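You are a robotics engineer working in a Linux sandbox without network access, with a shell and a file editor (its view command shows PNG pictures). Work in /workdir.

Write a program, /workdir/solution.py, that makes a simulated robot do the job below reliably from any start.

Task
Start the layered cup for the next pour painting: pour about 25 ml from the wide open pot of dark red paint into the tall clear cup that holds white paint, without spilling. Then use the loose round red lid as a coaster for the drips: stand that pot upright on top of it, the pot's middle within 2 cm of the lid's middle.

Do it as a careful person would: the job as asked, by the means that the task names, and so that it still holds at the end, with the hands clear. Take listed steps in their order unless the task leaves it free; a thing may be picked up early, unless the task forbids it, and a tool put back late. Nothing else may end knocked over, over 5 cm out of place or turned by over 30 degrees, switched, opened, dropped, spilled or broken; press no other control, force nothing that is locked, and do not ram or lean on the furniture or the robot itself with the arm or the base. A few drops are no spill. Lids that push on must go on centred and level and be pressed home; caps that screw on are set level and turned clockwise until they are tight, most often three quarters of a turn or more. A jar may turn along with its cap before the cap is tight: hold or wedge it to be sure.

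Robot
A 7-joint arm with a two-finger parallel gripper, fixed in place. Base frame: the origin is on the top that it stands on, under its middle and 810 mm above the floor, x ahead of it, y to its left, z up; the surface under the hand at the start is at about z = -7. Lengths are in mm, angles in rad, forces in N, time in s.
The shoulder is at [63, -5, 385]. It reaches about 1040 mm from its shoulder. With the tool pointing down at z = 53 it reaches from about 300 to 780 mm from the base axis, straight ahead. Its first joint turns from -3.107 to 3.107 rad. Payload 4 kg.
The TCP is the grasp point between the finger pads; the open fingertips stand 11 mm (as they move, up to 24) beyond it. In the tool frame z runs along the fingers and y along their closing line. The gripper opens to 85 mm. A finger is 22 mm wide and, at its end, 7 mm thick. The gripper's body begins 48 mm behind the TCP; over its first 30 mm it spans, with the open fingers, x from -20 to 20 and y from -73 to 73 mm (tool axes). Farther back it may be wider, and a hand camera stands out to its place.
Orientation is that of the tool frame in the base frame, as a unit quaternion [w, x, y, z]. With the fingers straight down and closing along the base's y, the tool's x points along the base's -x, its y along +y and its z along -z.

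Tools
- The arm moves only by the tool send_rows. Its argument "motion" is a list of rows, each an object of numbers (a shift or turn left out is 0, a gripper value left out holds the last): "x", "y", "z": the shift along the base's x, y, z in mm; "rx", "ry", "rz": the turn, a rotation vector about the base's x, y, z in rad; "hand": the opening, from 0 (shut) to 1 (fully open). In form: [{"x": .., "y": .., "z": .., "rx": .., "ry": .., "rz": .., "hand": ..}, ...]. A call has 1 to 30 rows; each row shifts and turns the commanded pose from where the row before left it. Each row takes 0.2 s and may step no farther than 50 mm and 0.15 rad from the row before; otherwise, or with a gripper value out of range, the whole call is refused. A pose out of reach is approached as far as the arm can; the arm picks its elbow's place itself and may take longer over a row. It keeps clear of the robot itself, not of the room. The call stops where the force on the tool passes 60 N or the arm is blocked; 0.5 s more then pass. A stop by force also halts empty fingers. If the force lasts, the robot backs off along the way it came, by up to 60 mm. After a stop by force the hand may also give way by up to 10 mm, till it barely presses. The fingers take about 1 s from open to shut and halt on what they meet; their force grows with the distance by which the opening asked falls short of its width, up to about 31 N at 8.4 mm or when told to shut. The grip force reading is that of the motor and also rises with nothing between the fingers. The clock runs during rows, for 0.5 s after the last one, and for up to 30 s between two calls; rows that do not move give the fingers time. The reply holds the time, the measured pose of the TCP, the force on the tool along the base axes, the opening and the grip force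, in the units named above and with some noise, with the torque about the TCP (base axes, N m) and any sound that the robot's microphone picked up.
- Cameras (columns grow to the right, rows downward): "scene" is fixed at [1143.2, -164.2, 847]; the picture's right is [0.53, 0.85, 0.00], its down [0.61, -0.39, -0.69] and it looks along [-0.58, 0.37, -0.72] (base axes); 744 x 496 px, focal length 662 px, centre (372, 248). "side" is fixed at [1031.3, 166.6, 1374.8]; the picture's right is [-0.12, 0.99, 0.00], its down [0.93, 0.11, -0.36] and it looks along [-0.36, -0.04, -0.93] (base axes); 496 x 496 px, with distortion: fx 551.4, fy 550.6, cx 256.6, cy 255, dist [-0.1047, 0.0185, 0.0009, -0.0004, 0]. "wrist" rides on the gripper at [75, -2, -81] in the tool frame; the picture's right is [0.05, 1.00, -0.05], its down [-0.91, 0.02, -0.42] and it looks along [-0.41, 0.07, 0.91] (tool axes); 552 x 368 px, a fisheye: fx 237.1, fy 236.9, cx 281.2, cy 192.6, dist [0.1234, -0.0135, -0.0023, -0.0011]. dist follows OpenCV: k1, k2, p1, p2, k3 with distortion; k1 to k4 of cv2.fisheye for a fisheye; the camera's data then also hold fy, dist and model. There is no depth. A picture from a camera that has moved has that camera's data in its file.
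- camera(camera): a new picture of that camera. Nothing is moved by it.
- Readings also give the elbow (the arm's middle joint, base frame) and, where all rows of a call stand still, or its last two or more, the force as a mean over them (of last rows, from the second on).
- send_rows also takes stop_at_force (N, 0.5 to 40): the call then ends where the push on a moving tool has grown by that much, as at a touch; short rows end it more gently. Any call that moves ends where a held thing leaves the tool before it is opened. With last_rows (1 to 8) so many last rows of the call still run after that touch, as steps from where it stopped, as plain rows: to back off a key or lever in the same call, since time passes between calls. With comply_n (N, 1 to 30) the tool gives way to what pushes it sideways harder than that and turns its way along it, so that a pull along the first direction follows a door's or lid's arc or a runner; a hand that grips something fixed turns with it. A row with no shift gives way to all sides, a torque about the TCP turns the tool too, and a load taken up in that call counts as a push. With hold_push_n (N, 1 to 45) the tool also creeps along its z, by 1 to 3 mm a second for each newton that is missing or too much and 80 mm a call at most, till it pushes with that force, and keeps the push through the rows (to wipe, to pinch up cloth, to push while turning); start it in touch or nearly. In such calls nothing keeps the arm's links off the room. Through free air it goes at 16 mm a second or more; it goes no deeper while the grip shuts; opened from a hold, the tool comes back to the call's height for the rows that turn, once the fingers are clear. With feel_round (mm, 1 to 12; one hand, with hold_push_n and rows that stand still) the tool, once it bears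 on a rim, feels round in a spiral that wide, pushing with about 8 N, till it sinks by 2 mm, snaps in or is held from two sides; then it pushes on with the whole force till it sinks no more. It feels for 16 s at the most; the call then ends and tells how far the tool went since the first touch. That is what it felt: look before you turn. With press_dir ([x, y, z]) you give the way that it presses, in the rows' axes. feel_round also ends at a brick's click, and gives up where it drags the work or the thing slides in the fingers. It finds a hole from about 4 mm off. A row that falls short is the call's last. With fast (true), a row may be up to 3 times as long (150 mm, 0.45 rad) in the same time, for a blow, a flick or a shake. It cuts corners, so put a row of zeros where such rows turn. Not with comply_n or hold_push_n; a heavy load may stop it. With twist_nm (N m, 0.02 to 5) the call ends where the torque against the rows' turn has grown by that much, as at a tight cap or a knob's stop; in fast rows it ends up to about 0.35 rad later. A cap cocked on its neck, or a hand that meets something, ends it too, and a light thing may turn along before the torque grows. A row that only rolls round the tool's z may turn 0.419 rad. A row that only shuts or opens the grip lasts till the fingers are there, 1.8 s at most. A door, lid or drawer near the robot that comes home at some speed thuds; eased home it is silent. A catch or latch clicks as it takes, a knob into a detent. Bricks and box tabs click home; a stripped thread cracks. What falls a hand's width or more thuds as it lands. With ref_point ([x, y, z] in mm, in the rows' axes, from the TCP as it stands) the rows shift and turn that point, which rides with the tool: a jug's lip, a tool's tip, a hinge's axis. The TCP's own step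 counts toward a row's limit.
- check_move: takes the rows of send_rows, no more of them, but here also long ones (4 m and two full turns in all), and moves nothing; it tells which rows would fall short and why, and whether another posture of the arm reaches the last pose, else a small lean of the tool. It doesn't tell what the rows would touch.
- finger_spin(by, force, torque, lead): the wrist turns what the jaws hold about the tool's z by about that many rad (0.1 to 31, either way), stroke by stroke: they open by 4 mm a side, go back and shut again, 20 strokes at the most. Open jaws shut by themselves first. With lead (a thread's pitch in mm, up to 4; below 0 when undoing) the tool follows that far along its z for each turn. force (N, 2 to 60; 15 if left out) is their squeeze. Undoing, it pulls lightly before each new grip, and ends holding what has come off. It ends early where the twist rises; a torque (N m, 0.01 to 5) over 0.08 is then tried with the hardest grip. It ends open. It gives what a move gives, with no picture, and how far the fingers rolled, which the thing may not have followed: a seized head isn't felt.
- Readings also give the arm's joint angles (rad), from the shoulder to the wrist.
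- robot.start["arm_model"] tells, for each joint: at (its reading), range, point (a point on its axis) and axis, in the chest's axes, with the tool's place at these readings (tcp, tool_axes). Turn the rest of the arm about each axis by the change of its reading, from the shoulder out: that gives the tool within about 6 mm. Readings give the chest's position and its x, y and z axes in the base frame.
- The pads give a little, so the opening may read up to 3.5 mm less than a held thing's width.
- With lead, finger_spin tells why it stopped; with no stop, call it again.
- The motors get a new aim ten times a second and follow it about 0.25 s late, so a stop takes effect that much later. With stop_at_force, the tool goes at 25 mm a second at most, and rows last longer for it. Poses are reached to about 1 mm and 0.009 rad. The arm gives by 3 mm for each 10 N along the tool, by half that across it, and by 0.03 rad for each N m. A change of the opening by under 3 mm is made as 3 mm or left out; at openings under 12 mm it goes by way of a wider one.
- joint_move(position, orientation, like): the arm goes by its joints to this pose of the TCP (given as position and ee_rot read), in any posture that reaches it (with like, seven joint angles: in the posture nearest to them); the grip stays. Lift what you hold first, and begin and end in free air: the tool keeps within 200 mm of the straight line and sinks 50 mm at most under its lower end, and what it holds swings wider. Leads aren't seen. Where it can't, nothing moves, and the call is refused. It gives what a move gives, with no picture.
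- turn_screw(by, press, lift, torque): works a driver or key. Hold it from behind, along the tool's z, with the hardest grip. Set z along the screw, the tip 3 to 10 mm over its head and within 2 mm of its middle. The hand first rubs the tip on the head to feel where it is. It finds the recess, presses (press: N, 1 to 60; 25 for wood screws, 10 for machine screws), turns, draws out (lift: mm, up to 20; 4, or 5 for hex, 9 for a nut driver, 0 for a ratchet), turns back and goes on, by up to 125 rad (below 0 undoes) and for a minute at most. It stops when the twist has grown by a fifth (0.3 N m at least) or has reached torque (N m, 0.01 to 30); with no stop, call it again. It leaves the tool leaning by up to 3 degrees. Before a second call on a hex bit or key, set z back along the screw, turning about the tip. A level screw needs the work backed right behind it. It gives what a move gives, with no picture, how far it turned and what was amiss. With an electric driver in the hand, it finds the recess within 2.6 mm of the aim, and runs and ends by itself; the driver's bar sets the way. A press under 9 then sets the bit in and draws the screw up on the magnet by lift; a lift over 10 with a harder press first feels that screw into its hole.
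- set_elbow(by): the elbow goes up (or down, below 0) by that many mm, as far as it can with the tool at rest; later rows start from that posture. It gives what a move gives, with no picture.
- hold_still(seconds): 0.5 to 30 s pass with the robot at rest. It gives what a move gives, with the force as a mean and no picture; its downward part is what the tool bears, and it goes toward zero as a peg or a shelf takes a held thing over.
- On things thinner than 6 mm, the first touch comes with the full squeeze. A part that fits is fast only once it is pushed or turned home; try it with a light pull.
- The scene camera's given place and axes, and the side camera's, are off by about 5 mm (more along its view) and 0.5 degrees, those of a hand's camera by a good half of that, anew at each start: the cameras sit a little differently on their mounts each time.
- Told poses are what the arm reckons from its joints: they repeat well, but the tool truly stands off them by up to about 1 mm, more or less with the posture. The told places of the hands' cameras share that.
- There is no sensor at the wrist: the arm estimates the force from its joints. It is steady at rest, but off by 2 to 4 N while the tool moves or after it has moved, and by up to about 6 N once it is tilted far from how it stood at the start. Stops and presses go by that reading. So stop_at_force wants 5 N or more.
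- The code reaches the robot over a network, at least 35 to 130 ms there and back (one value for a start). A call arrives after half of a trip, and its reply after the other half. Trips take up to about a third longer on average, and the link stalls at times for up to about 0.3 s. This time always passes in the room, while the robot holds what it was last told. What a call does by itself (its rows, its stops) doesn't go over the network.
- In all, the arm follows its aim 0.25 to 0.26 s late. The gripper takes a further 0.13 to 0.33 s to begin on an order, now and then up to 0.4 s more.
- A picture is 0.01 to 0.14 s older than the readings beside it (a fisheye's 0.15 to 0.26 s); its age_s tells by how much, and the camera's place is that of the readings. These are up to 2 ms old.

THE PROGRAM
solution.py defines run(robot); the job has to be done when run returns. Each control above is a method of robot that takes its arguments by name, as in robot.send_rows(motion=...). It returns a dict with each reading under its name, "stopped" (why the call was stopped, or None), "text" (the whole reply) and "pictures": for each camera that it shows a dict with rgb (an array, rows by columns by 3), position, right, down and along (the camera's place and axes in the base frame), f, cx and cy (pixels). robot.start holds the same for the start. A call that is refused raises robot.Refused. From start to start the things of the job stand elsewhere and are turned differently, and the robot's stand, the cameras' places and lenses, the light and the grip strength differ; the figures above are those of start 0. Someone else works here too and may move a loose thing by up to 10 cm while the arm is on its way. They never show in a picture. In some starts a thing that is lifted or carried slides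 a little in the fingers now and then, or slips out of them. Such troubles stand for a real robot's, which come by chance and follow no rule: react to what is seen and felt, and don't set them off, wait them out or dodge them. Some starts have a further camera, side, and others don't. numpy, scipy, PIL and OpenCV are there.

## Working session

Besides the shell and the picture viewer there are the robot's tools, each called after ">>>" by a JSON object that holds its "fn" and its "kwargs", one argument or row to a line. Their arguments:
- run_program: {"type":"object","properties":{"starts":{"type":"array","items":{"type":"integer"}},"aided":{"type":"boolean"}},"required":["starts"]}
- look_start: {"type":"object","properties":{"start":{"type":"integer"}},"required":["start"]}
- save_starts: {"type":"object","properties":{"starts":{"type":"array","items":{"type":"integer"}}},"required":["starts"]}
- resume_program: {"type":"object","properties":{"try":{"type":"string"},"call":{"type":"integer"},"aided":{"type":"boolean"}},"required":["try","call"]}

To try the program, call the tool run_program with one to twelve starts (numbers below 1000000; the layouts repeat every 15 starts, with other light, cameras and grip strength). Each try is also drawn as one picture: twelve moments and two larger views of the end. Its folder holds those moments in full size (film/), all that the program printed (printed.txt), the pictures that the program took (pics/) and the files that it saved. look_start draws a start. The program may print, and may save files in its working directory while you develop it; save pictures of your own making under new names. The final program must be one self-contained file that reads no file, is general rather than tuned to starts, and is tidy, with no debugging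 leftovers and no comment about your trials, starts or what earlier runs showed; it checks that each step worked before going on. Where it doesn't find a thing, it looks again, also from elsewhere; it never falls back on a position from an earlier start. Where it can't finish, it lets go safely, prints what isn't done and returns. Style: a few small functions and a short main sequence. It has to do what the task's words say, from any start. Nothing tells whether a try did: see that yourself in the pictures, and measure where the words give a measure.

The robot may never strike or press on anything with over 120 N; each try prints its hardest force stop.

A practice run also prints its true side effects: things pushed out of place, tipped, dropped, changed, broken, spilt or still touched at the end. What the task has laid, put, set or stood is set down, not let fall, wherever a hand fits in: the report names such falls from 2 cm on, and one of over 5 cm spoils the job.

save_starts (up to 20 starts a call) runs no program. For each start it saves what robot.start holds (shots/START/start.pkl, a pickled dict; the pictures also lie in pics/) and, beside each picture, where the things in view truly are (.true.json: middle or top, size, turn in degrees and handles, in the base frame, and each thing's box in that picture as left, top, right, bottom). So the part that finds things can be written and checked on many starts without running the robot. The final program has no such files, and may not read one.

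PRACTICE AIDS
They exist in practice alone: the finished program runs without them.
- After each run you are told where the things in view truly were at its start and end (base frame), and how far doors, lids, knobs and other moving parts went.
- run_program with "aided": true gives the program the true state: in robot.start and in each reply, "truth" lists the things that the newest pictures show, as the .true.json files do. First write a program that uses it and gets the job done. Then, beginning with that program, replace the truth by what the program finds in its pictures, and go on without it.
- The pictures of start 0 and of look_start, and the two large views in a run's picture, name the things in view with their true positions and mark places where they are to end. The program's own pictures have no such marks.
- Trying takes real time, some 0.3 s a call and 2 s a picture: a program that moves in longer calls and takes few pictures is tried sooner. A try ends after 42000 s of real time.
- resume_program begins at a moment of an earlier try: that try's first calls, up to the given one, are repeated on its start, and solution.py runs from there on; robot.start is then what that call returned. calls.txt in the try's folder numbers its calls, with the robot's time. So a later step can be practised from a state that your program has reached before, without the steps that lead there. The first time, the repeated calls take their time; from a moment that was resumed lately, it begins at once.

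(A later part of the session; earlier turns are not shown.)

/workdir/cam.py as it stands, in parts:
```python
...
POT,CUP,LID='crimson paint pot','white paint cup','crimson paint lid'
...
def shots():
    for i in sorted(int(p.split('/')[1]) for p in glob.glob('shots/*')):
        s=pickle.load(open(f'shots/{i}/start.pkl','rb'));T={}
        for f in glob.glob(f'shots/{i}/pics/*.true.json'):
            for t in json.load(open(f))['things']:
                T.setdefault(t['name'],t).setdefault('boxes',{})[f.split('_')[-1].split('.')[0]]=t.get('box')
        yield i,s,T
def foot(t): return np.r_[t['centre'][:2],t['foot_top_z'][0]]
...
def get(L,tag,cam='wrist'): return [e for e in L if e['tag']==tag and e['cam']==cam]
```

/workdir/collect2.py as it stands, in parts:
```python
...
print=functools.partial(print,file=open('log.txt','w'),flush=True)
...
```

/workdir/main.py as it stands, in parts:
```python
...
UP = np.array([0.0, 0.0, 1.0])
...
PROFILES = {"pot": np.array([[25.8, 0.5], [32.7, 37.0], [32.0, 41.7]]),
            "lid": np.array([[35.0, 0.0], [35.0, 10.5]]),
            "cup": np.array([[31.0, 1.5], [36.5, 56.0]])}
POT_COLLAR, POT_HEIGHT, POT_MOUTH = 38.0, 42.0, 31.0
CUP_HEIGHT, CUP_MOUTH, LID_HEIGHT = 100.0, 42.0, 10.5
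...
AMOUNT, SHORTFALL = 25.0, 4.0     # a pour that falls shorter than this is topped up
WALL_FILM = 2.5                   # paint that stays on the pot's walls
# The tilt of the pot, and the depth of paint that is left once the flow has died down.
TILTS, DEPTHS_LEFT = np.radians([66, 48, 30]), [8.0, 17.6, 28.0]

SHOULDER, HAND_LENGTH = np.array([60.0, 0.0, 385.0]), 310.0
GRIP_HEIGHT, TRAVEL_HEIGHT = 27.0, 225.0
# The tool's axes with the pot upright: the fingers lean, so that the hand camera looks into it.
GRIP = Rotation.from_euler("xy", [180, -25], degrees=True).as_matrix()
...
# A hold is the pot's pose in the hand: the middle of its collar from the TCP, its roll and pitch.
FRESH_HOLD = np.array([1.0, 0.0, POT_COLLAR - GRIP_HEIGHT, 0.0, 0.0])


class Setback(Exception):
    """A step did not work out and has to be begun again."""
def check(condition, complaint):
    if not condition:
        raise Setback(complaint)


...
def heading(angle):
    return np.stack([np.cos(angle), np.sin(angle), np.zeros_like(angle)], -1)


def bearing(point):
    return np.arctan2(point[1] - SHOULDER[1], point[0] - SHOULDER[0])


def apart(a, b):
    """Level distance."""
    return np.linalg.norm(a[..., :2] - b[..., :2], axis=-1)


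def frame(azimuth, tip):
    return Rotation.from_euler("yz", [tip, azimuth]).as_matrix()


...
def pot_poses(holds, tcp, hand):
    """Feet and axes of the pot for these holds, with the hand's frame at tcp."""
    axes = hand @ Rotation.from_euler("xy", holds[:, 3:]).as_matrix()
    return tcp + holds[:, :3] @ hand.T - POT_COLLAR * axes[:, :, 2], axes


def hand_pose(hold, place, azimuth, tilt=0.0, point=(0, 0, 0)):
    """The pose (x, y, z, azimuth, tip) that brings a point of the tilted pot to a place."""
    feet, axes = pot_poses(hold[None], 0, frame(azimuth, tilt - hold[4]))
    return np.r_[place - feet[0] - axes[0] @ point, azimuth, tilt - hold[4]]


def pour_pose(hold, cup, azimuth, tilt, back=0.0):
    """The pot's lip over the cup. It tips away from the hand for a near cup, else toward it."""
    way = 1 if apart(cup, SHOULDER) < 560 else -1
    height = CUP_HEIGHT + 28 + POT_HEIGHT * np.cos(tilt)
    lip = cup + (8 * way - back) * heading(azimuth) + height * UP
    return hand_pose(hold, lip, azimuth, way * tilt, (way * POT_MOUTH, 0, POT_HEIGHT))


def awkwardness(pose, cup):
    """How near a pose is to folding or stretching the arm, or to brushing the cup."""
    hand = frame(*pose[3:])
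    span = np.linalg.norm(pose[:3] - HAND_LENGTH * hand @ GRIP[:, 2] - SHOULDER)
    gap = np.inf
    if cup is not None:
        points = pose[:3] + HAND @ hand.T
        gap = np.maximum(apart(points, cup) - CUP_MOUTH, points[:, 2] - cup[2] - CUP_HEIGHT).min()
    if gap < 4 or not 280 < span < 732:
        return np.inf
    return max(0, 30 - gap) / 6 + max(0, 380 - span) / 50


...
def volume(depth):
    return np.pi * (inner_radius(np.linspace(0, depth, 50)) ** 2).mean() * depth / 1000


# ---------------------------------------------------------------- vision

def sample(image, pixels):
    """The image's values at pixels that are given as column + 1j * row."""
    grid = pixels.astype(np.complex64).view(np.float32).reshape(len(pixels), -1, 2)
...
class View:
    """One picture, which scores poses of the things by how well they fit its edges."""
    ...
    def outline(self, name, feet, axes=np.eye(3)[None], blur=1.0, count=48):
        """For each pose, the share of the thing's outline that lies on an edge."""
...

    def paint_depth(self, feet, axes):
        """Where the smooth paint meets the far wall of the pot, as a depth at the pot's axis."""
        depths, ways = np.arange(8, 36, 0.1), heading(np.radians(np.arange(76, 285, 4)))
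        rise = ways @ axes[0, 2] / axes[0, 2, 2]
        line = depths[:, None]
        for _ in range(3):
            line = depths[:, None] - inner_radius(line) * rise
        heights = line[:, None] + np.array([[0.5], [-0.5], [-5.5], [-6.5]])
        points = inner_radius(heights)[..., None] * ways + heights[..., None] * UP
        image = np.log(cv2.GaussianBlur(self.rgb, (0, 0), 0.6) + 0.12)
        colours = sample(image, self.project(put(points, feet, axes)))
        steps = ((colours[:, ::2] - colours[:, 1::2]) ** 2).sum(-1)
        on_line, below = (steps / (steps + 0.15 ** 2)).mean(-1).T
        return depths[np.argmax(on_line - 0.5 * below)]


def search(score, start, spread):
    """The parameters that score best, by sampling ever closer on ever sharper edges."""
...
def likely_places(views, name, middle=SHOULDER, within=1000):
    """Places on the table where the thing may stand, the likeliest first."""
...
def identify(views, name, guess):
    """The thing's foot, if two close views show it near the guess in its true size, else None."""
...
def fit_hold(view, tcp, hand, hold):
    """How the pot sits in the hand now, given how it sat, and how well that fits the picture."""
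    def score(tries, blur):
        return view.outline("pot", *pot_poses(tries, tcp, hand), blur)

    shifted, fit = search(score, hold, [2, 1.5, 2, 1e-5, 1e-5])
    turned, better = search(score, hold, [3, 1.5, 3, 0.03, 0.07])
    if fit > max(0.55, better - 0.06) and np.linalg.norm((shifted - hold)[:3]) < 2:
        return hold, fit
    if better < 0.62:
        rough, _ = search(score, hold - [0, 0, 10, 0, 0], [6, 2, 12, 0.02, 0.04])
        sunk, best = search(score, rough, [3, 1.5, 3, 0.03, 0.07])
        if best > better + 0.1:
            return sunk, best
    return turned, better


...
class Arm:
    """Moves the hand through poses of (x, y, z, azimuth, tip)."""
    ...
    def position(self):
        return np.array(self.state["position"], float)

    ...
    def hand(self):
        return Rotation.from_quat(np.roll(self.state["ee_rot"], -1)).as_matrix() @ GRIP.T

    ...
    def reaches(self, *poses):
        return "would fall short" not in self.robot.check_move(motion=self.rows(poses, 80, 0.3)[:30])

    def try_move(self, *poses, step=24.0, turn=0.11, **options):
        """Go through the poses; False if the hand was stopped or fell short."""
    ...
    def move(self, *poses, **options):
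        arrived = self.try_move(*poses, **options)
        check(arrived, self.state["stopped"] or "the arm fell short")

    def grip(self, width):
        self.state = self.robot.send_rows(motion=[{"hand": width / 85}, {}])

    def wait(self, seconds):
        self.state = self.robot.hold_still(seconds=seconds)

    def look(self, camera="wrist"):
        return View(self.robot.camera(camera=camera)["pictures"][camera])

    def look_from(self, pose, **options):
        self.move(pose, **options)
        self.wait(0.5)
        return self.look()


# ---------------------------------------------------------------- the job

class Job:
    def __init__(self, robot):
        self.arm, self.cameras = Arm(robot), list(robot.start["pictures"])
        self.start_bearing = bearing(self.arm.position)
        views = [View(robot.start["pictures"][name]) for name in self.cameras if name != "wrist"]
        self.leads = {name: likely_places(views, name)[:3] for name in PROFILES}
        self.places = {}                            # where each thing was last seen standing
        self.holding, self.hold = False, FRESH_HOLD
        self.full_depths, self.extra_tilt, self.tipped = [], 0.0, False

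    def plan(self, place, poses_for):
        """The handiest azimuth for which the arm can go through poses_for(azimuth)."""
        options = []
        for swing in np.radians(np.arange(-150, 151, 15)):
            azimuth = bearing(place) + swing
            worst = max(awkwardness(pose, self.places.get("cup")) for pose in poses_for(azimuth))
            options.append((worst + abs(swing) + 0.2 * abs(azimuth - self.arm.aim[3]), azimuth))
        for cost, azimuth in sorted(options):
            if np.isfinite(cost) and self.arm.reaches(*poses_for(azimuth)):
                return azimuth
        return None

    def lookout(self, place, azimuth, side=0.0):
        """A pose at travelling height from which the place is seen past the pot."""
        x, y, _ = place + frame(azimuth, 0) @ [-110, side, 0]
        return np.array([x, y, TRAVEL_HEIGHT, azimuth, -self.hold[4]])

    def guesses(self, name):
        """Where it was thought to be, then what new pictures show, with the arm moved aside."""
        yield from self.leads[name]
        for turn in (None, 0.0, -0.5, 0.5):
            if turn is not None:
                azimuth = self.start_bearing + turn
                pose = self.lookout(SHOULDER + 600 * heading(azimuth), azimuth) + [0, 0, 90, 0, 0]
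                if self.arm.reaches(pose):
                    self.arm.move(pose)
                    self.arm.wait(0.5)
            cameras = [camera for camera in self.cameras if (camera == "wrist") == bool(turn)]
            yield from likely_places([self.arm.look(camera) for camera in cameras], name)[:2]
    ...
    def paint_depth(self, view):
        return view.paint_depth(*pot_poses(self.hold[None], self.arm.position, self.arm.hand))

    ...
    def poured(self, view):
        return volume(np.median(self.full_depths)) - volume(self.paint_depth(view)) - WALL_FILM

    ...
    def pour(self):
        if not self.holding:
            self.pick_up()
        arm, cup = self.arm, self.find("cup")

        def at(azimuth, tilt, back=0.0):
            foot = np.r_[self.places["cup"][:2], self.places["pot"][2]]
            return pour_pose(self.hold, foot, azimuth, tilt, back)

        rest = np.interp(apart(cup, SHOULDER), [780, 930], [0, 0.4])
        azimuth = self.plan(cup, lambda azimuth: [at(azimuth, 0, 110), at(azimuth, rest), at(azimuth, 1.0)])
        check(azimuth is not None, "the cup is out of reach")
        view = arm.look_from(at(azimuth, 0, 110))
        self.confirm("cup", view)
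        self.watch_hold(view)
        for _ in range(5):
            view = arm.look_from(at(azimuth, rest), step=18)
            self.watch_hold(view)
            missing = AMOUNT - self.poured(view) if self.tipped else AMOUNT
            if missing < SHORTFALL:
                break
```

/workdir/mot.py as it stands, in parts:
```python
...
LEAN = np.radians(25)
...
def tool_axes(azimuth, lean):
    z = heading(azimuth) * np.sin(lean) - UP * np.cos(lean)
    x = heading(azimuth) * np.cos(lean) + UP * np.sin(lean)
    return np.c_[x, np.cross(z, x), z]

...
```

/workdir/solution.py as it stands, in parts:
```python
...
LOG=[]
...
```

```bash
cd /workdir && grep -h -B1 -A2 "SLIP\|TROUBLE" runs/01*/log.txt | cut -c1-250; python - <<'E'
s=open('main.py').read()
s=s[:s.index('# ---------------------------------------------------------------- the job')]
s=s.replace('''    def paint_depth(self, feet, axes):''','''    def paint_depth(self, feet, axes, expected):''').replace('''        return depths[np.argmax(on_line - 0.5 * below)]''','''        doubt = 0 if expected is None else 0.003 * (depths - expected) ** 2
        return depths[np.argmax(on_line - 0.5 * below - doubt)]''')
s+='''# ---------------------------------------------------------------- the job

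class Job:
    def __init__(self, robot):
        self.arm, self.cameras = Arm(robot), list(robot.start["pictures"])
        self.start_bearing = bearing(self.arm.position)
        views = [View(robot.start["pictures"][name]) for name in self.cameras if name != "wrist"]
        self.leads = {name: likely_places(views, name)[:3] for name in PROFILES}
        self.places = {}             # where each thing was last seen standing
        self.holding, self.held_well, self.hold = False, False, FRESH_HOLD
        self.depths = []             # readings of the paint's depth since the pot was last tipped
        self.goal_depth = None       # the depth that is to be left; set when the pour begins
        self.extra_tilt, self.flowed_out = 0.0, False

    def plan(self, place, poses_for):
        """The handiest azimuth at which the arm can go through poses_for(azimuth), or None."""
        options = []
        for swing in np.radians(np.arange(-150, 151, 15)):
            azimuth = bearing(place) + swing
            worst = max(awkwardness(pose, self.places.get("cup")) for pose in poses_for(azimuth))
            options.append((worst + abs(swing) + 0.2 * abs(azimuth - self.arm.aim[3]), azimuth))
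        for cost, azimuth in sorted(options):
            if np.isfinite(cost) and self.arm.reaches(*poses_for(azimuth)):
                return azimuth
        return None

    def over(self, place, azimuth, height, back=0.0, side=0.0):
        """The pose with the upright pot's foot that high over the place, or short of it."""
        return hand_pose(self.hold, place + frame(azimuth, 0) @ [-back, side, height], azimuth)

    def rise(self):
        x, y, z, azimuth, tip = self.arm.aim
        self.arm.move(np.array([x, y, max(z, TRAVEL_HEIGHT), azimuth, tip]))

    # Finding things

    def guesses(self, name):
        """Where it was thought to be, then what new pictures show, also with the arm elsewhere."""
        yield from self.leads[name]
        for turn in (None, 0.0, -0.5, 0.5):
            if turn is not None:
                azimuth = self.start_bearing + turn
                pose = self.over(540 * heading(azimuth), azimuth, TRAVEL_HEIGHT + 100)
                if self.arm.reaches(pose):
                    yield from likely_places([self.arm.look_from(pose)], name)[:2]
            views = [self.arm.look(camera) for camera in self.cameras if camera != "wrist"]
            yield from likely_places(views, name)[:2]

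    def find(self, name):
        """Visit the likely places until the hand camera makes the thing out."""
        for guess in self.guesses(name):
            def lookouts(azimuth):
                return [self.over(guess, azimuth, TRAVEL_HEIGHT, 110, side) for side in (-45, 45)]

            azimuth = self.plan(guess, lookouts)
            if azimuth is None:
                continue
            views = [self.arm.look_from(pose) for pose in lookouts(azimuth)]
            self.watch_pot(views[-1])
            place = identify(views, name, guess)
            if place is not None:
                self.places[name], self.leads[name] = place, [place]
                return place
        raise Setback(f"the {name} was not found")

    def confirm(self, name, view, least=0.5):
        """Make sure that the thing is still in its place, and refine that place."""
        place, fit = search(lambda feet, blur: view.outline(name, feet, blur=blur),
                            self.places[name], [4, 4, 3])
        check(fit > least, f"the {name} is not where it was")
        self.places[name] = place
        return place

    def watch_pot(self, view):
        """Follow the held pot and its paint; True if the pot has slid in the fingers."""
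        if not self.holding:
            return False
        check(self.arm.grips_pot(), "the pot slipped out")
        hold, fit = fit_hold(view, self.arm.position, self.arm.hand, self.hold)
        slid, self.hold = hold is not self.hold, hold
        self.held_well = fit > 0.4 and (abs(hold - FRESH_HOLD) < HOLD_LIMITS).all()
        feet, axes = pot_poses(hold[None], self.arm.position, self.arm.hand)
        if axes[0, 2, 2] > 0.85 and (self.held_well or self.goal_depth):
            self.depths.append(view.paint_depth(feet, axes, self.goal_depth))
        return slid

    # Taking the pot and letting it go

    def pick_up(self):
        arm, pot = self.arm, self.find("pot")
        azimuth = self.plan(pot, lambda azimuth: [self.over(pot, azimuth, h) for h in (130, 0)])
        check(azimuth is not None, "the pot is out of reach")
        for height in (130, 50):
            pot = self.confirm("pot", arm.look_from(self.over(pot, azimuth, height)))
        arm.move(self.over(pot, azimuth, 38), self.over(pot, azimuth, 0), step=5, stop_at_force=12)
        arm.grip(54)
        check(arm.grips_pot(), "the fingers missed the pot")
        pot = self.confirm("pot", arm.look())
        self.hold = np.r_[arm.hand.T @ (pot + POT_COLLAR * UP - arm.position), 0, 0]
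        self.holding, self.extra_tilt, self.flowed_out = True, 0.0, False
        for height in (35, TRAVEL_HEIGHT):
            self.watch_pot(arm.look_from(self.over(pot, azimuth, height), step=16))
            check(self.held_well, "the pot slid in the fingers")

    def set_down(self, place, azimuth):
        """Lower the pot until it bears on the place, and let go."""
        arm, bottom = self.arm, self.over(place, azimuth, -14)
        arm.move(self.over(place, azimuth, 22), step=15)
        for force in (6, 9):
            if arm.grips_pot() and arm.position[2] - bottom[2] > 20:
                arm.try_move(bottom, step=2.5, stop_at_force=force)
        self.places["pot"], self.leads["pot"] = place, [place]
        self.let_go()

    def let_go(self):
        self.arm.grip(85)
        self.holding, self.hold = False, FRESH_HOLD
        self.rise()

    def put_back(self):
        place, azimuth = self.places["pot"], self.arm.aim[3]
        if apart(self.arm.position, place) > 30:
            self.rise()
            azimuth = self.plan(place, lambda azimuth: [self.over(place, azimuth, h) for h in (150, 0)])
            check(azimuth is not None, "the pot's place is out of reach")
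            self.watch_pot(self.arm.look_from(self.over(place, azimuth, 150)))
        self.set_down(place, azimuth)

    def recover(self, keep_pot=True):
        """After a setback: get the hand up, empty or with the pot held well."""
        self.arm.wait(0.5)
        if not (self.holding and self.arm.grips_pot()):
            self.let_go()
        elif self.held_well and keep_pot:
            self.rise()
        else:
            self.put_back()

    # Pouring

    def over_cup(self, tilt, azimuth=None, back=0.0):
        """The pose with the pot's lip over the cup.

        The pot tips away from the hand for a near cup and toward it for a far one. The farthest
        cups are reached only with the pot tilted a little."""
        cup, table = self.places["cup"], self.places["pot"][2]
        azimuth = self.arm.aim[3] if azimuth is None else azimuth
        way = 1 if apart(cup, SHOULDER) < 560 else -1
        tilt = max(tilt, np.interp(apart(cup, SHOULDER) - back, [800, 940], [0, 0.42]))
        lip = cup + (8 * way - back) * heading(azimuth)
        lip[2] = table + CUP_HEIGHT + 28 + POT_HEIGHT * np.cos(tilt)
        return hand_pose(self.hold, lip, azimuth, way * tilt, (way * POT_MOUTH, 0, POT_HEIGHT))

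    def bring_to_cup(self):
        def way(azimuth):
            return [self.over_cup(0, azimuth, 110), self.over_cup(0, azimuth), self.over_cup(1, azimuth)]

        azimuth = self.plan(self.find("cup"), way)
        check(azimuth is not None, "the cup is out of reach")
        view = self.arm.look_from(way(azimuth)[0])
        self.confirm("cup", view)
        self.watch_pot(view)
        self.watch_pot(self.arm.look_from(self.over_cup(0), step=18))

    def tip(self, tilt):
        """Tip the pot until the flow has died down, or until the pot slides. Then let it drain."""
        try:
            self.arm.move(*[self.over_cup(part * tilt) for part in (0.3, 0.65, 1)], turn=0.08)
            end, slid = self.arm.state["time_s"] + 5, False
            while self.arm.state["time_s"] < end and not slid:
                self.arm.wait(0.5)
                slid = self.watch_pot(self.arm.look())
            self.flowed_out = not slid
        finally:
            self.arm.try_move(self.over_cup(0.65 * tilt), self.over_cup(0.3), turn=0.13)
        self.arm.wait(4)
        self.watch_pot(self.arm.look())
        self.depths = []
        for _ in range(3):
            self.watch_pot(self.arm.look_from(self.over_cup(0)))

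    def missing(self):
        """How much paint has still to be poured."""
        return volume(np.median(self.depths)) - volume(self.goal_depth)

    # The steps

    def survey(self):
        self.find("lid")
        self.find("cup")

    def pour(self):
        if not self.holding:
            self.pick_up()
        self.bring_to_cup()
        while self.goal_depth is None or self.missing() > SHORTFALL:
            check(self.held_well, "the pot slid in the fingers")
            if self.goal_depth is None:
                self.goal_depth = depth_of(volume(np.median(self.depths)) - AMOUNT - WALL_FILM)
            elif self.flowed_out:
                if self.extra_tilt > 0.1:
                    break
                self.extra_tilt += min(self.missing(), 7) * TILT_PER_ML
            self.tip(np.interp(self.goal_depth, DEPTHS_LEFT, TILTS) + self.extra_tilt)
        print(f"Poured about {AMOUNT - self.missing():.0f} of {AMOUNT:.0f} ml.")

    def stand_on_lid(self):
        if not self.holding:
            self.pick_up()
        self.rise()
        lid = self.find("lid")
        azimuth = self.plan(lid, lambda azimuth: [self.over(lid, azimuth, 120, 80), self.over(lid, azimuth, 0)])
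        check(azimuth is not None, "the lid is out of reach")
        view = self.arm.look_from(self.over(lid, azimuth, 120, 80))
        lid = self.confirm("lid", view)
        self.watch_pot(view)
        self.set_down(lid + LID_HEIGHT * UP, azimuth)
        view = self.arm.look_from(self.over(lid, azimuth, 150, 120))
        offset = apart(self.confirm("pot", view, 0.35), self.confirm("lid", view, 0.2))
        check(offset < 14, "the pot stands off the lid's middle")
        print(f"The pot stands on the lid, {offset:.0f} mm from its middle.")


def attempt(job, step):
    """Do a step, beginning it again after a setback. After the last one, let go safely."""
    for tries_left in reversed(range(6)):
        try:
            step()
            return True
        except (Setback, job.arm.robot.Refused) as setback:
            print(f"Setback: {setback}")
        try:
            job.recover(keep_pot=tries_left > 0)
        except (Setback, job.arm.robot.Refused) as setback:
            print(f"Could not get the hand clear: {setback}")
    return False


def run(robot):
    job = Job(robot)
    if not (attempt(job, job.survey) and attempt(job, job.pour)):
        print("Not done: pouring 25 ml into the cup, and standing the pot on the lid.")
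    elif not attempt(job, job.stand_on_lid):
        print("Not done: standing the pot on the lid.")
'''
s=s.replace('TRAVEL_HEIGHT = 27.0, 225.0','TRAVEL_HEIGHT = 27.0, 205.0')
s=s.replace('''POT_COLLAR - GRIP_HEIGHT, 0.0, 0.0])
''','''POT_COLLAR - GRIP_HEIGHT, 0.0, 0.0])
HOLD_LIMITS = np.array([11.0, 9.0, 13.0, 0.14, 0.14])   # beyond these, the pot is taken anew
''')
s=s.replace('''[8.0, 17.6, 28.0]
''','''[8.0, 17.6, 28.0]
TILT_PER_ML = 0.009               # for topping up
''')
s=s.replace('''** 2).mean() * depth / 1000
''','''** 2).mean() * depth / 1000


def depth_of(paint):
    depths = np.arange(1.0, POT_HEIGHT)
    return np.interp(paint, [volume(depth) for depth in depths], depths)
''')
s=s.replace('''    def wait(self, seconds):''','''    def grips_pot(self):
        return 57 < self.state["opening"] < 68

    def wait(self, seconds):''')
s=s.replace('''            return sunk, best
    return turned, better''','''            turned, better = sunk, best
    return (turned if better > 0.4 else hold), better''')
open('main.py','w').write(s)
E
cat > t30.py <<'E'
from cam import shots,foot,POT,LID,CUP;from main import *;import time,sys,pickle
from multiprocessing import Pool
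from mot import tool_axes,LEAN
assert np.allclose(tool_axes(0,LEAN),GRIP)
cv2.setNumThreads(1)
def job(a):
    i,s,T=a;out=[]
    for cams in (('scene',),('scene','side')):
        if not all(c in s['pictures'] for c in cams): continue
        V=[View(s['pictures'][c]) for c in cams]
        for n,N in (('pot',POT),('lid',LID),('cup',CUP)):
            d=[apart(p,foot(T[N])) for p in likely_places(V,n)[:12]];k=next((k for k,x in enumerate(d) if x<45),12)
            out.append((i,cams,n,k,d[k] if k<12 else 0))
    return out
if __name__=='__main__':
    t=time.time();R=sum(Pool(2).imap(job,shots()),[]);print(time.time()-t)
    for cams in (('scene',),('scene','side')):
        for n in PROFILES:
            X=[r for r in R if r[1:3]==(cams,n)];print(cams,n,np.bincount([r[3] for r in X]),np.percentile([r[4] for r in X],[50,90,100]),[(r[0],r[3]) for r in X if r[3]>0])
E
OMP_NUM_THREADS=1 python t30.py
```

```text
  move [926.74 210.77 141.57   0.24   0.87] err [-24.4  -5.3  -8.2] [0.257, 1.497, 0.571, 0.07, -0.576, 1.141, 0.021] 412.1 62.9 48.9 
TROUBLE time_s: 48.9
position: [902.3, 205.5, 133.4]
ee_rot: [-0.025, 0.969, 0.116, 0.218]
--
  move [443.   419.   138.    -0.22   0.44] err [ -0.7   0.1 -33.8] [1.564, 1.103, 0.911, 1.637, -0.691, 0.593, -0.731] 569.9 53.3 35.4 stopped in row 8: the held thing left the tool; the commanded pose is now the measured one
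TROUBLE time_s: 35.4
position: [442.3, 419.1, 104.2]
ee_rot: [0.022, 0.971, -0.105, 0.214]
--
  move [386.   278.   140.    -0.34   0.44] err [  0.5  -0.5 -24.5] [1.531, 0.871, 0.766, 2.114, -0.578, 0.246, -0.794] 652.0 52.8 36.0 stopped in row 9: the held thing left the tool; the commanded pose is now the measured one
SLIP
  move [386.   278.   140.    -0.34   0.44] err [ 0.4 -0.6  0.5] [1.578, 0.829, 0.843, 2.11, -0.541, 0.316, -0.803] 666.2 85.2 38.6 
grasp swing -59.99999999999999
--
  move [ 279.   -197.     47.     -2.83    0.44] err [1.8 1.8 7.4] [0.197, 1.14, 0.929, 2.122, -0.878, 0.698, -1.518] 555.9 62.0 149.7 
TROUBLE time_s: 149.7
position: [280.8, -195.2, 54.4]
ee_rot: [-0.207, -0.157, 0.965, -0.034]
89.3468132019043
('scene',) pot [98  2] [ 8.6  15.93 29.68] [(500097, 1), (500099, 1)]
('scene',) lid [99  1] [10.37 15.53 27.02] [(500094, 1)]
('scene',) cup [98  1  1] [ 8.57 16.59 28.16] [(0, 2), (55, 1)]
('scene', 'side') pot [100] [ 5.92 11.06 21.93] []
('scene', 'side') lid [100] [ 6.56 11.23 21.4 ] []
('scene', 'side') cup [100] [ 5.83 12.08 22.85] []
```

```bash
cd /workdir && python - <<'E'
s=open('main.py').read()
a=s.index('        while self.goal_depth is None or');b=s.index('        print(f"Poured about')
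s=s[:a]+'''        for _ in range(5):
            if self.goal_depth and (self.missing() < SHORTFALL or self.extra_tilt > 0.1):
                break
            check(self.held_well, "the pot slid in the fingers")
            if not self.goal_depth:
                self.goal_depth = depth_of(volume(np.median(self.depths)) - AMOUNT - WALL_FILM)
            if self.flowed_out:
                self.extra_tilt += min(self.missing(), 7) * TILT_PER_ML
            self.tip(np.interp(self.goal_depth, DEPTHS_LEFT, TILTS) + self.extra_tilt)
'''+s[b:]
a=s.index('def pour_pose');b=s.index('def awkwardness');s=s[:a]+s[b:]
open('main.py','w').write(s)
E
cat > dev.py <<'E'

import pickle,traceback,sys
np.set_printoptions(suppress=True,linewidth=200,precision=2)
_f=open('log.txt','w');LOG=[];_print=print
def log(*a): _print(*a,file=_f,flush=True)
def print(*a): _print(*a);log('PRINT',*a)
def _wrap(c,n,post):
    o=getattr(c,n)
    def w(self,*a,**k):
        r=o(self,*a,**k);post(self,r,*a,**k);return r
    setattr(c,n,w)
def _tag():
    f=sys._getframe();o=[]
    while f:
        if isinstance(f.f_locals.get('self'),Job) and f.f_code.co_name!='w': o.append(f.f_code.co_name+('_'+f.f_locals['name'] if f.f_code.co_name=='find' else ''))
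        f=f.f_back
    return o[0] if o else ''
def _look(self,camera='wrist',tag=None):
    r=self.robot.camera(camera=camera)
    LOG.append(dict(tag=tag or _tag(),cam=camera,pic=r['pictures'][camera],pose=(self.position,self.hand@GRIP),truth=r.get('truth') or [],t=self.state['time_s']))
    return View(r['pictures'][camera])
Arm.look=_look
_wrap(Arm,'try_move',lambda s,r,*p,**k:log('  move',p[-1],'err',(s.position-p[-1][:3]).round(1),s.state['joint angles'],s.state['opening'],s.state['time_s'],s.state['stopped'] or '','' if r else 'FAILED'))
_wrap(Arm,'reaches',lambda s,r,*p:r or log('  cannot',p[-1]))
_wrap(Job,'plan',lambda s,r,p,f:log('plan',p,None if r is None else round(np.degrees(r-bearing(p)))))
_wrap(Job,'find',lambda s,r,n:log('found',n,r))
_wrap(Job,'confirm',lambda s,r,n,*a:log('confirmed',n,r,round(_last[0],2)))
_last=[0];_search=search
def search(*a):
    r=_search(*a);_last[0]=r[1]
    if len(r[0])==4: log('  identify',r[0],round(r[1],2))
    return r
def _w(s,r,v):
    if s.holding:
        LOG[-1].update(hold=s.hold,slid=r,depth=s.depths[-1] if s.depths else None)
        log('watch',len(LOG)-1,LOG[-1]['tag'],LOG[-1]['t'],s.hold[:3],np.degrees(s.hold[3:]),'SLID' if r else '',s.held_well,np.round(s.depths[-1:],1))
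_wrap(Job,'watch_pot',_w)
_tip=Job.tip
def tip(self,tilt):
    log('TIP',round(np.degrees(tilt),1),'goal',round(self.goal_depth,1),np.array(self.depths));_tip(self,tilt);log('TIPPED',self.flowed_out,np.array(self.depths),'missing',round(self.missing(),1))
Job.tip=tip
_run=run
def run(robot):
    try: _run(robot)
    except Exception: log(traceback.format_exc());raise
    finally:
        for c in robot.start['pictures']:
            if c=='scene':
                r=robot.camera(camera=c);LOG.append(dict(tag='end',cam=c,pic=r['pictures'][c],truth=r.get('truth') or []))
                LOG.append(dict(tag='start',cam=c,pic=robot.start['pictures'][c],truth=robot.start.get('truth') or []))
        pickle.dump(LOG,open('log.pkl','wb'))
E
cat main.py dev.py > solution.py
```

```text
(no output)
```

>>> {"fn": "run_program", "kwargs": {
  "starts": [15,18,19,24],
  "aided": true
}}

```text
start 15: the program ran to its end; ended at 135 s after 117 calls; force stops 0; side effects: none; picture: runs/013_start15/film.png
truly, at the start (base frame, mm): crimson paint pot middle [709.0, -25.0, 11.0], turned -7.0 degrees; white paint cup middle [903.0, 205.0, 40.0], turned 23.0 degrees; crimson paint lid middle [370.0, 92.0, -4.0], turned -20.0 degrees
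truly, at the end (base frame, mm): crimson paint pot middle [369.0, 90.0, 22.0], turned -87.0 degrees; white paint cup middle [903.0, 205.0, 40.0], turned 23.0 degrees; crimson paint lid middle [367.0, 93.0, -4.0], turned -20.0 degrees; blower impeller middle [313.0, 275.0, 49.0], turned to -0.0 degrees (shut 0.0, open 360.0); battery pack middle [321.0, 232.0, 22.0], turned 21.0 degrees; mini blower middle [343.0, 283.0, 24.0], turned 21.0 degrees; blower switch middle [302.0, 314.0, 47.0], turned to 8.0 degrees (shut 8.0, open -8.0); wet painted panel middle [334.0, 463.0, 7.0], turned -29.0 degrees; thin white paint pot middle [735.0, 400.0, 16.0], turned 134.0 degrees
truly, parts that move: blower impeller turns from 0 (shut) to 360 (open) degrees: -0 at the start, -0 to -0 on the way, -0 at the end; blower switch turns from 8 (shut) to -8 (open) degrees: 8 at the start, 8 to 8 on the way, 8 at the end; kitchen scale tare button slides from 0 (shut) to 2 (open) mm: -0 at the start, -0 to -0 on the way, -0 at the end
Poured about 25 of 25 ml.
The pot stands on the lid, 3 mm from its middle.

start 18: the program ran to its end; ended at 112 s after 94 calls; force stops 0; side effects: none; picture: runs/013_start18/film.png
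truly, at the start (base frame, mm): crimson paint pot middle [443.0, 419.0, 13.0], turned -4.0 degrees; white paint cup middle [401.0, 280.0, 41.0], turned 50.0 degrees; crimson paint lid middle [569.0, 528.0, -3.0], turned -117.0 degrees
truly, at the end (base frame, mm): crimson paint pot middle [568.0, 527.0, 23.0], turned 49.0 degrees; white paint cup middle [401.0, 280.0, 41.0], turned 50.0 degrees; crimson paint lid middle [569.0, 528.0, -3.0], turned -117.0 degrees; battery pack middle [726.0, 479.0, 24.0], turned -80.0 degrees; blower impeller middle [770.0, 479.0, 50.0], turned to -0.0 degrees (shut 0.0, open 360.0); mini blower middle [771.0, 448.0, 25.0], turned -80.0 degrees; blower switch middle [809.0, 481.0, 49.0], turned to 8.0 degrees (shut 8.0, open -8.0); thin white paint pot middle [487.0, 33.0, 17.0], turned -6.0 degrees; thin white paint lid middle [487.0, 33.0, -3.0], turned -6.0 degrees; wet painted panel middle [842.0, 220.0, 8.0], turned -89.0 degrees
truly, parts that move: blower impeller turns from 0 (shut) to 360 (open) degrees: -0 at the start, -0 to -0 on the way, -0 at the end; blower switch turns from 8 (shut) to -8 (open) degrees: 8 at the start, 8 to 8 on the way, 8 at the end
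Poured about 24 of 25 ml.
The pot stands on the lid, 1 mm from its middle.

start 19: the program ran to its end; ended at 120 s after 97 calls; force stops 0; side effects: none; picture: runs/013_start19/film.png
truly, at the start (base frame, mm): crimson paint pot middle [385.0, 308.0, 19.0], turned -13.0 degrees; white paint cup middle [181.0, 207.0, 47.0], turned -135.0 degrees; crimson paint lid middle [627.0, 486.0, 3.0], turned 172.0 degrees
truly, at the end (base frame, mm): crimson paint pot middle [626.0, 488.0, 29.0], turned 28.0 degrees; white paint cup middle [181.0, 207.0, 47.0], turned -135.0 degrees; crimson paint lid middle [627.0, 485.0, 3.0], turned 172.0 degrees; battery pack middle [732.0, 382.0, 30.0], turned -107.0 degrees; blower impeller middle [771.0, 362.0, 56.0], turned to -0.0 degrees (shut 0.0, open 360.0); mini blower middle [758.0, 334.0, 31.0], turned -107.0 degrees; blower switch middle [807.0, 346.0, 55.0], turned to 8.0 degrees (shut 8.0, open -8.0); wet painted panel middle [881.0, 207.0, 14.0], turned -153.0 degrees; thin white paint pot middle [510.0, 6.0, 23.0], turned -10.0 degrees; thin white paint lid middle [511.0, 7.0, 3.0], turned -15.0 degrees
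truly, parts that move: blower impeller turns from 0 (shut) to 360 (open) degrees: -0 at the start, -0 to -0 on the way, -0 at the end; blower switch turns from 8 (shut) to -8 (open) degrees: 8 at the start, 8 to 8 on the way, 8 at the end; kitchen scale tare button slides from 0 (shut) to 2 (open) mm: -0 at the start, -0 to -0 on the way, -0 at the end
Poured about 24 of 25 ml.
Setback: stopped in row 4: the arm was blocked (arm near the robot's body); the commanded pose is now the measured one
The pot stands on the lid, 2 mm from its middle.

start 24: the program ran to its end; ended at 117 s after 92 calls; force stops 0; side effects: none; picture: runs/013_start24/film.png
truly, at the start (base frame, mm): crimson paint pot middle [486.0, 0.0, 18.0], turned -1.0 degrees; white paint cup middle [685.0, 26.0, 47.0], turned -91.0 degrees; crimson paint lid middle [358.0, 85.0, 2.0], turned 18.0 degrees
truly, at the end (base frame, mm): crimson paint pot middle [357.0, 85.0, 29.0], turned -149.0 degrees; white paint cup middle [685.0, 26.0, 47.0], turned -91.0 degrees; crimson paint lid middle [358.0, 85.0, 2.0], turned 18.0 degrees; battery pack middle [237.0, 268.0, 29.0], turned 22.0 degrees; mini blower middle [259.0, 318.0, 30.0], turned 22.0 degrees; blower switch middle [218.0, 349.0, 54.0], turned to 8.0 degrees (shut 8.0, open -8.0); wet painted panel middle [348.0, 459.0, 14.0], turned -25.0 degrees; thin white paint pot middle [730.0, 402.0, 22.0], turned 134.0 degrees
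truly, parts that move: blower impeller turns from 0 (shut) to 360 (open) degrees: -0 at the start, -0 to -0 on the way, -0 at the end; blower switch turns from 8 (shut) to -8 (open) degrees: 8 at the start, 8 to 8 on the way, 8 at the end
Poured about 26 of 25 ml.
The pot stands on the lid, 0 mm from its middle.
```

```bash
cd /workdir; cp main.py main_v1.py; cut -c1-210 runs/013_start19/log.txt; grep -v "move.*85.[0-9] " runs/013_start15/log.txt | cut -c1-190 | tail -52
```

```text
plan [632. 480.  -6.] 0
  move [575.9  374.18 226.     0.7    0.  ] err [ 0.6 -0.5  0.2] [0.88, 0.717, 0.447, 1.592, -0.679, 0.536, 0.632] 85.0 7.0  
  move [518.04 443.12 226.     0.7    0.  ] err [0.8 0.1 0.3] [1.114, 0.733, 0.545, 1.597, -0.672, 0.531, 0.454] 85.0 9.9  
  identify [625.86 487.18  -0.1    0.99] 0.86
found lid [625.86 487.18  -0.1 ]
plan [180. 200.  -6.] -105
  move [ 70.49 248.52 226.    -0.8    0.  ] err [ 0.4 -1.7  0.4] [1.538, 0.456, -0.346, 2.115, 0.4, 1.035, -2.965] 85.0 19.6  
  move [135.19 311.08 226.    -0.8    0.  ] err [ 1.  -1.2  0.6] [1.452, 0.527, -0.209, 1.943, 0.428, 1.075, -2.735] 85.0 22.5  
  identify [180.09 208.57  -0.34   0.99] 0.82
found cup [180.09 208.57  -0.34]
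plan [388. 300.  -6.] -75
  move [270.23 321.8  226.    -0.57   0.  ] err [ 1.6 -1.1  0.4] [1.21, 0.522, -0.147, 1.943, 0.616, 0.939, -2.344] 85.0 26.0  
  move [318.65 397.66 226.    -0.57   0.  ] err [ 1.2 -0.9  0. ] [1.171, 0.665, -0.136, 1.644, 0.588, 1.049, -2.206] 85.0 28.9  
  identify [385.26 309.51   0.24   0.99] 0.85
found pot [385.26 309.51   0.24]
plan [385.26 309.51   0.24] -45
  move [384.26 309.53 157.24  -0.02   0.  ] err [ 0.4 -1.7 -0.3] [1.005, 0.62, -0.003, 2.117, 1.154, 0.407, -2.107] 85.0 32.4  
confirmed pot [385.33 309.46  -1.31] 0.86
  move [384.33 309.48  75.69  -0.02   0.  ] err [ 0.5 -0.6  0.3] [1.133, 0.841, 0.171, 2.129, 1.721, 0.251, -2.754] 85.0 35.5  
confirmed pot [385.03 309.61  -1.86] 0.87
  move [384.03 309.63  25.14  -0.02   0.  ] err [ 0.5 -0.9  0.2] [0.885, 0.991, -0.171, 2.098, 1.918, 0.536, -2.889] 85.0 39.9  
confirmed pot [384.98 309.21  -2.21] 0.84
  move [384.43 308.71  60.4   -0.02   0.  ] err [ 0.3 -1.   0.6] [0.894, 0.89, -0.159, 2.119, 1.782, 0.497, -2.749] 63.3 43.8  
watch 9 pick_up 44.9 [ 0.54  0.51 10.4 ] [0. 0.]  True [27.6]
  move [384.43 308.71 230.4   -0.02   0.  ] err [ 0.4 -1.3  0.7] [0.737, 0.476, -0.363, 2.053, 0.983, 0.667, -1.873] 63.3 48.2  
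watch 10 pick_up 49.3 [ 0.54  0.51 10.4 ] [0. 0.]  True [27.8]
plan [180.09 208.57  -0.34] -105
  move [ 69.69 254.42 232.26  -0.78   0.  ] err [ 0.1 -1.4  0.2] [1.524, 0.457, -0.372, 2.087, 0.405, 1.068, -2.951] 63.3 53.3  
  move [133.26 318.14 232.26  -0.78   0.  ] err [ 0.9 -1.6  0.1] [1.443, 0.529, -0.237, 1.918, 0.44, 1.105, -2.733] 63.3 56.2  
watch 12 find_cup 57.3 [ 0.54  0.51 10.4 ] [0. 0.]  True [27.8]
  identify [180.14 208.51  -2.52   1.  ] 0.82
found cup [180.14 208.51  -2.52]
plan [180.14 208.51  -2.52] -90
  move [ 64.18 274.73 153.4   -0.52   0.  ] err [ 0.2 -1.9 -0.2] [1.777, 0.627, -0.136, 2.155, 0.525, 0.78, -2.878] 63.3 59.6  
confirmed cup [179.24 208.95  -1.53] 0.83
watch 13 bring_to_cup 60.7 [ 0.54  0.51 10.4 ] [0. 0.]  True [27.1]
  move [158.59 220.26 153.4   -0.52   0.  ] err [ 0.7 -1.8 -0.2] [1.667, 0.557, 0.068, 2.388, 0.677, 0.545, -2.772] 63.3 63.2  
watch 14 bring_to_cup 64.3 [ 0.54  0.51 10.4 ] [0. 0.]  True [28.]
TIP 48.8 goal 17.2 [27.6 27.8 27.8 27.1 28. ]
  move [158.53 220.3  167.71  -0.52   0.85] err [ 0.5 -1.5  0.5] [0.028, 0.663, -0.846, 2.429, 0.222, 0.36, -1.52] 63.3 67.7  
watch 15 tip 68.7 [ 0.54  0.51 10.4 ] [0. 0.]  True [28.]
watch 16 tip 70.0 [ 0.54  0.51 10.4 ] [0. 0.]  True [28.]
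watch 17 tip 71.2 [ 0.54  0.51 10.4 ] [0. 0.]  True [28.]
watch 18 tip 72.4 [ 0.54  0.51 10.4 ] [0. 0.]  True [28.]
watch 19 tip 73.7 [ 0.54  0.51 10.4 ] [0. 0.]  True [28.]
  move [156.13 221.68 161.48  -0.52   0.3 ] err [ 0.6 -1.4  0.6] [1.197, 0.412, -0.161, 2.468, 0.583, 0.361, -2.419] 63.3 75.9  
watch 20 tip 80.5 [ 0.54  0.51 10.4 ] [0. 0.]  True [12.9]
  move [158.59 220.26 153.4   -0.52   0.  ] err [ 0.6 -1.8  0.2] [1.665, 0.557, 0.059, 2.386, 0.686, 0.55, -2.782] 63.3 82.2  
watch 21 tip 83.3 [ 0.54  0.51 10.4 ] [0. 0.]  True [17.8]
  move [158.59 220.26 153.4   -0.52   0.  ] err [ 0.6 -2.   0.2] [1.662, 0.555, 0.059, 2.388, 0.686, 0.548, -2.78] 63.3 84.6  
watch 22 tip 85.7 [ 0.54  0.51 10.4 ] [0. 0.]  True [18.]
  move [158.59 220.26 153.4   -0.52   0.  ] err [ 0.6 -2.   0.2] [1.662, 0.555, 0.059, 2.388, 0.686, 0.548, -2.78] 63.3 87.0  
watch 23 tip 88.1 [ 0.54  0.51 10.4 ] [0. 0.]  True [17.8]
TIPPED True [17.8 18.  17.8] missing 1.5
PRINT Poured about 24 of 25 ml.
  move [158.59 220.26 205.    -0.52   0.  ] err [  0.3  -2.2 -32. ] [1.566, 0.494, -0.068, 2.374, 0.689, 0.648, -2.786] 63.3 89.9 stopped in row 4: the arm was blocked (arm near the robot's body); the commanded
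PRINT Setback: stopped in row 4: the arm was blocked (arm near the robot's body); the commanded pose is now the measured one
  move [158.9  218.1  205.    -0.52  -0.  ] err [-0.1 -0.1 -0.1] [1.473, 0.4, -0.185, 2.34, 0.632, 0.777, -2.714] 63.3 92.3  
  move [158.9  218.1  205.    -0.52  -0.  ] err [-0.1 -0.2 -0.4] [1.473, 0.401, -0.183, 2.34, 0.634, 0.777, -2.716] 63.3 93.5  
plan [625.86 487.18  -0.1 ] 0
  move [571.78 380.57 232.51   0.71   0.  ] err [-1.   0.3 -0.7] [0.25, 0.782, -0.637, 1.566, 0.798, 0.576, -0.539] 63.3 98.6  
  move [513.06 448.77 232.51   0.71   0.  ] err [-0.4  1.  -1. ] [0.473, 0.759, -0.552, 1.564, 0.817, 0.586, -0.728] 63.3 101.5  
watch 25 find_lid 102.5 [ 0.54  0.51 10.4 ] [0. 0.]  True [17.]
  identify [626.59 486.89  -0.58   0.99] 0.86
found lid [626.59 486.89  -0.58]
plan [626.59 486.89  -0.58] 0
  move [565.84 434.01 147.03   0.71   0.  ] err [-0.5  0.9 -0.7] [0.436, 0.937, -0.485, 1.51, 0.93, 0.457, -0.735] 63.3 104.9  
confirmed lid [626.35 486.73  -1.43] 0.87
watch 26 stand_on_lid 106.0 [ 0.54  0.51 10.4 ] [0. 0.]  True [17.6]
  move [626.27 485.99  58.67   0.71   0.  ] err [-1.   0.9 -1.6] [0.492, 1.225, -0.487, 1.148, 0.911, 0.513, -0.606] 63.3 108.8  
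  move [626.27 485.99  22.67   0.71   0.  ] err [-0.5  1.6 13.8] [0.504, 1.258, -0.463, 1.136, 0.916, 0.482, -0.616] 63.3 112.1 stopped in row 13: the force on the tool changed by as much as was asked; the comm
  move [625.8  487.6  205.     0.71   0.  ] err [-0.3 -0.9  0.4] [0.438, 1.028, -0.632, 1.112, 0.782, 0.766, -0.461] 85.0 116.2  
  move [534.58 407.87 175.57   0.71   0.  ] err [ 0.  -1.1  0.7] [0.417, 0.812, -0.466, 1.662, 0.89, 0.403, -0.735] 85.0 118.4  
confirmed pot [626.46 489.17   6.99] 0.81
confirmed lid [625.96 486.9   -3.19] 0.64
PRINT The pot stands on the lid, 2 mm from its middle.
watch 13 bring_to_cup 56.2 [ 0.38 -0.3  10.3 ] [0. 0.]  True [28.]
  move [928.39 210.48 157.78   0.24  -0.21] err [ 0.1 -0.1  1. ] [0.108, 1.367, -0.62, 0.524, 0.775, 0.717, -0.255] 62.0 58.7  
watch 14 bring_to_cup 59.8 [ 0.38 -0.3  10.3 ] [0. 0.]  True [27.1]
TIP 48.5 goal 17.3 [27.7 28.2 27.9 28.  27.1]
  move [926.54 210.03 165.69   0.24  -0.85] err [ 0.9 -0.4  1.2] [0.572, 1.388, 0.719, 1.22, 0.087, -0.649, -0.787] 62.0 63.0  
watch 15 tip 64.0 [ 0.38 -0.3  10.3 ] [0. 0.]  True [27.1]
watch 16 tip 65.2 [ 0.38 -0.3  10.3 ] [0. 0.]  True [27.1]
watch 17 tip 66.4 [ 0.38 -0.3  10.3 ] [0. 0.]  True [27.1]
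watch 18 tip 67.6 [ 0.38 -0.3  10.3 ] [0. 0.]  True [27.1]
watch 19 tip 68.8 [ 0.38 -0.3  10.3 ] [0. 0.]  True [27.1]
  move [928.96 210.62 159.91   0.24  -0.3 ] err [ 0.2 -0.1  1.9] [0.093, 1.297, -0.499, 0.733, 0.82, 0.489, -0.422] 62.0 71.3  
watch 20 tip 75.9 [ 0.38 -0.3  10.3 ] [0. 0.]  True [18.4]
  move [928.39 210.48 157.78   0.24  -0.21] err [ 0.  -0.3  1.7] [0.112, 1.358, -0.588, 0.538, 0.754, 0.702, -0.262] 62.0 77.3  
watch 21 tip 78.4 [ 0.38 -0.3  10.3 ] [0. 0.]  True [19.7]
  move [928.39 210.48 157.78   0.24  -0.21] err [ 0.1 -0.2  1.7] [0.112, 1.358, -0.588, 0.539, 0.754, 0.702, -0.264] 62.0 79.7  
watch 22 tip 80.8 [ 0.38 -0.3  10.3 ] [0. 0.]  True [19.5]
  move [928.39 210.48 157.78   0.24  -0.21] err [ 0.1 -0.3  1.7] [0.112, 1.358, -0.588, 0.539, 0.754, 0.702, -0.264] 62.0 82.1  
watch 23 tip 83.1 [ 0.38 -0.3  10.3 ] [0. 0.]  True [19.5]
TIPPED True [19.7 19.5 19.5] missing 5.4
TIP 51.3 goal 17.3 [19.7 19.5 19.5]
  move [925.87 209.87 165.61   0.24  -0.9 ] err [ 0.7 -0.5  1.1] [0.567, 1.407, 0.7, 1.225, 0.009, -0.712, -0.717] 62.0 86.2  
watch 24 tip 87.3 [ 0.38 -0.3  10.3 ] [0. 0.]  True [19.5]
watch 25 tip 88.5 [ 0.38 -0.3  10.3 ] [0. 0.]  True [19.5]
watch 26 tip 89.7 [ 0.38 -0.3  10.3 ] [0. 0.]  True [19.5]
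watch 27 tip 90.9 [ 0.38 -0.3  10.3 ] [0. 0.]  True [19.5]
watch 28 tip 92.1 [ 0.38 -0.3  10.3 ] [0. 0.]  True [19.5]
  move [928.96 210.62 159.91   0.24  -0.3 ] err [ 0.5 -0.5  1.9] [0.103, 1.29, -0.45, 0.733, 0.742, 0.473, -0.379] 62.0 94.5  
watch 29 tip 99.1 [ 0.38 -0.3  10.3 ] [0. 0.]  True [17.2]
  move [928.39 210.48 157.78   0.24  -0.21] err [0.8 0.5 1.5] [0.126, 1.353, -0.532, 0.532, 0.684, 0.695, -0.236] 62.0 100.4  
watch 30 tip 101.4 [ 0.38 -0.3  10.3 ] [0. 0.]  True [17.5]
  move [928.39 210.48 157.78   0.24  -0.21] err [1.  0.  1.7] [0.124, 1.353, -0.532, 0.534, 0.684, 0.693, -0.236] 62.0 102.8  
watch 31 tip 103.8 [ 0.38 -0.3  10.3 ] [0. 0.]  True [17.5]
  move [928.39 210.48 157.78   0.24  -0.21] err [1.  0.  1.8] [0.124, 1.353, -0.532, 0.534, 0.684, 0.693, -0.236] 62.0 105.1  
watch 32 tip 106.2 [ 0.38 -0.3  10.3 ] [0. 0.]  True [18.9]
TIPPED True [17.5 17.5 18.9] missing 0.5
PRINT Poured about 25 of 25 ml.
  move [928.39 210.48 205.     0.24  -0.21] err [0.6 0.2 1.5] [0.127, 1.299, -0.546, 0.503, 0.658, 0.773, -0.206] 62.0 107.7  
plan [370.62  89.22  -2.28] -90
  move [297.19 182.97 230.41  -1.29   0.  ] err [0.1 0.4 0.6] [1.054, 0.447, 0.086, 2.058, 0.36, 0.96, -2.512] 61.2 114.1  
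  move [383.69 207.82 230.41  -1.29   0.  ] err [ 0.5 -0.3  0.1] [0.939, 0.564, 0.119, 1.829, 0.363, 1.018, -2.353] 61.2 117.0  
watch 34 find_lid 118.0 [-6.68  0.07 16.53] [ 3.23 -2.59] SLID True [12.5]
  identify [370.68  89.41  -1.67   0.99] 0.88
found lid [370.68  89.41  -1.67]
plan [370.68  89.41  -1.67] -105
  move [367.11 163.42 139.45  -1.55   0.05] err [-0.  -0.2  0.1] [0.852, 0.703, 0.152, 1.974, 0.298, 0.749, -2.52] 61.2 120.4  
confirmed lid [369.7   89.74  -1.4 ] 0.88
watch 35 stand_on_lid 121.4 [-6.68  0.07 16.53] [ 3.23 -2.59]  True [17.7]
  move [367.6   83.77  52.23  -1.55   0.05] err [ 0.3 -0.1  0.2] [0.77, 0.899, 0.258, 2.136, 0.379, 0.358, -2.506] 61.2 124.2  
  move [367.6   83.77  16.23  -1.55   0.05] err [ 0.1  0.3 14.3] [0.778, 0.962, 0.267, 2.126, 0.368, 0.307, -2.513] 61.2 127.3 stopped in row 13: the force on the tool changed by as much as 
confirmed pot [369.36  87.19   7.3 ] 0.81
confirmed lid [367.51  89.57  -6.76] 0.64
PRINT The pot stands on the lid, 3 mm from its middle.
```

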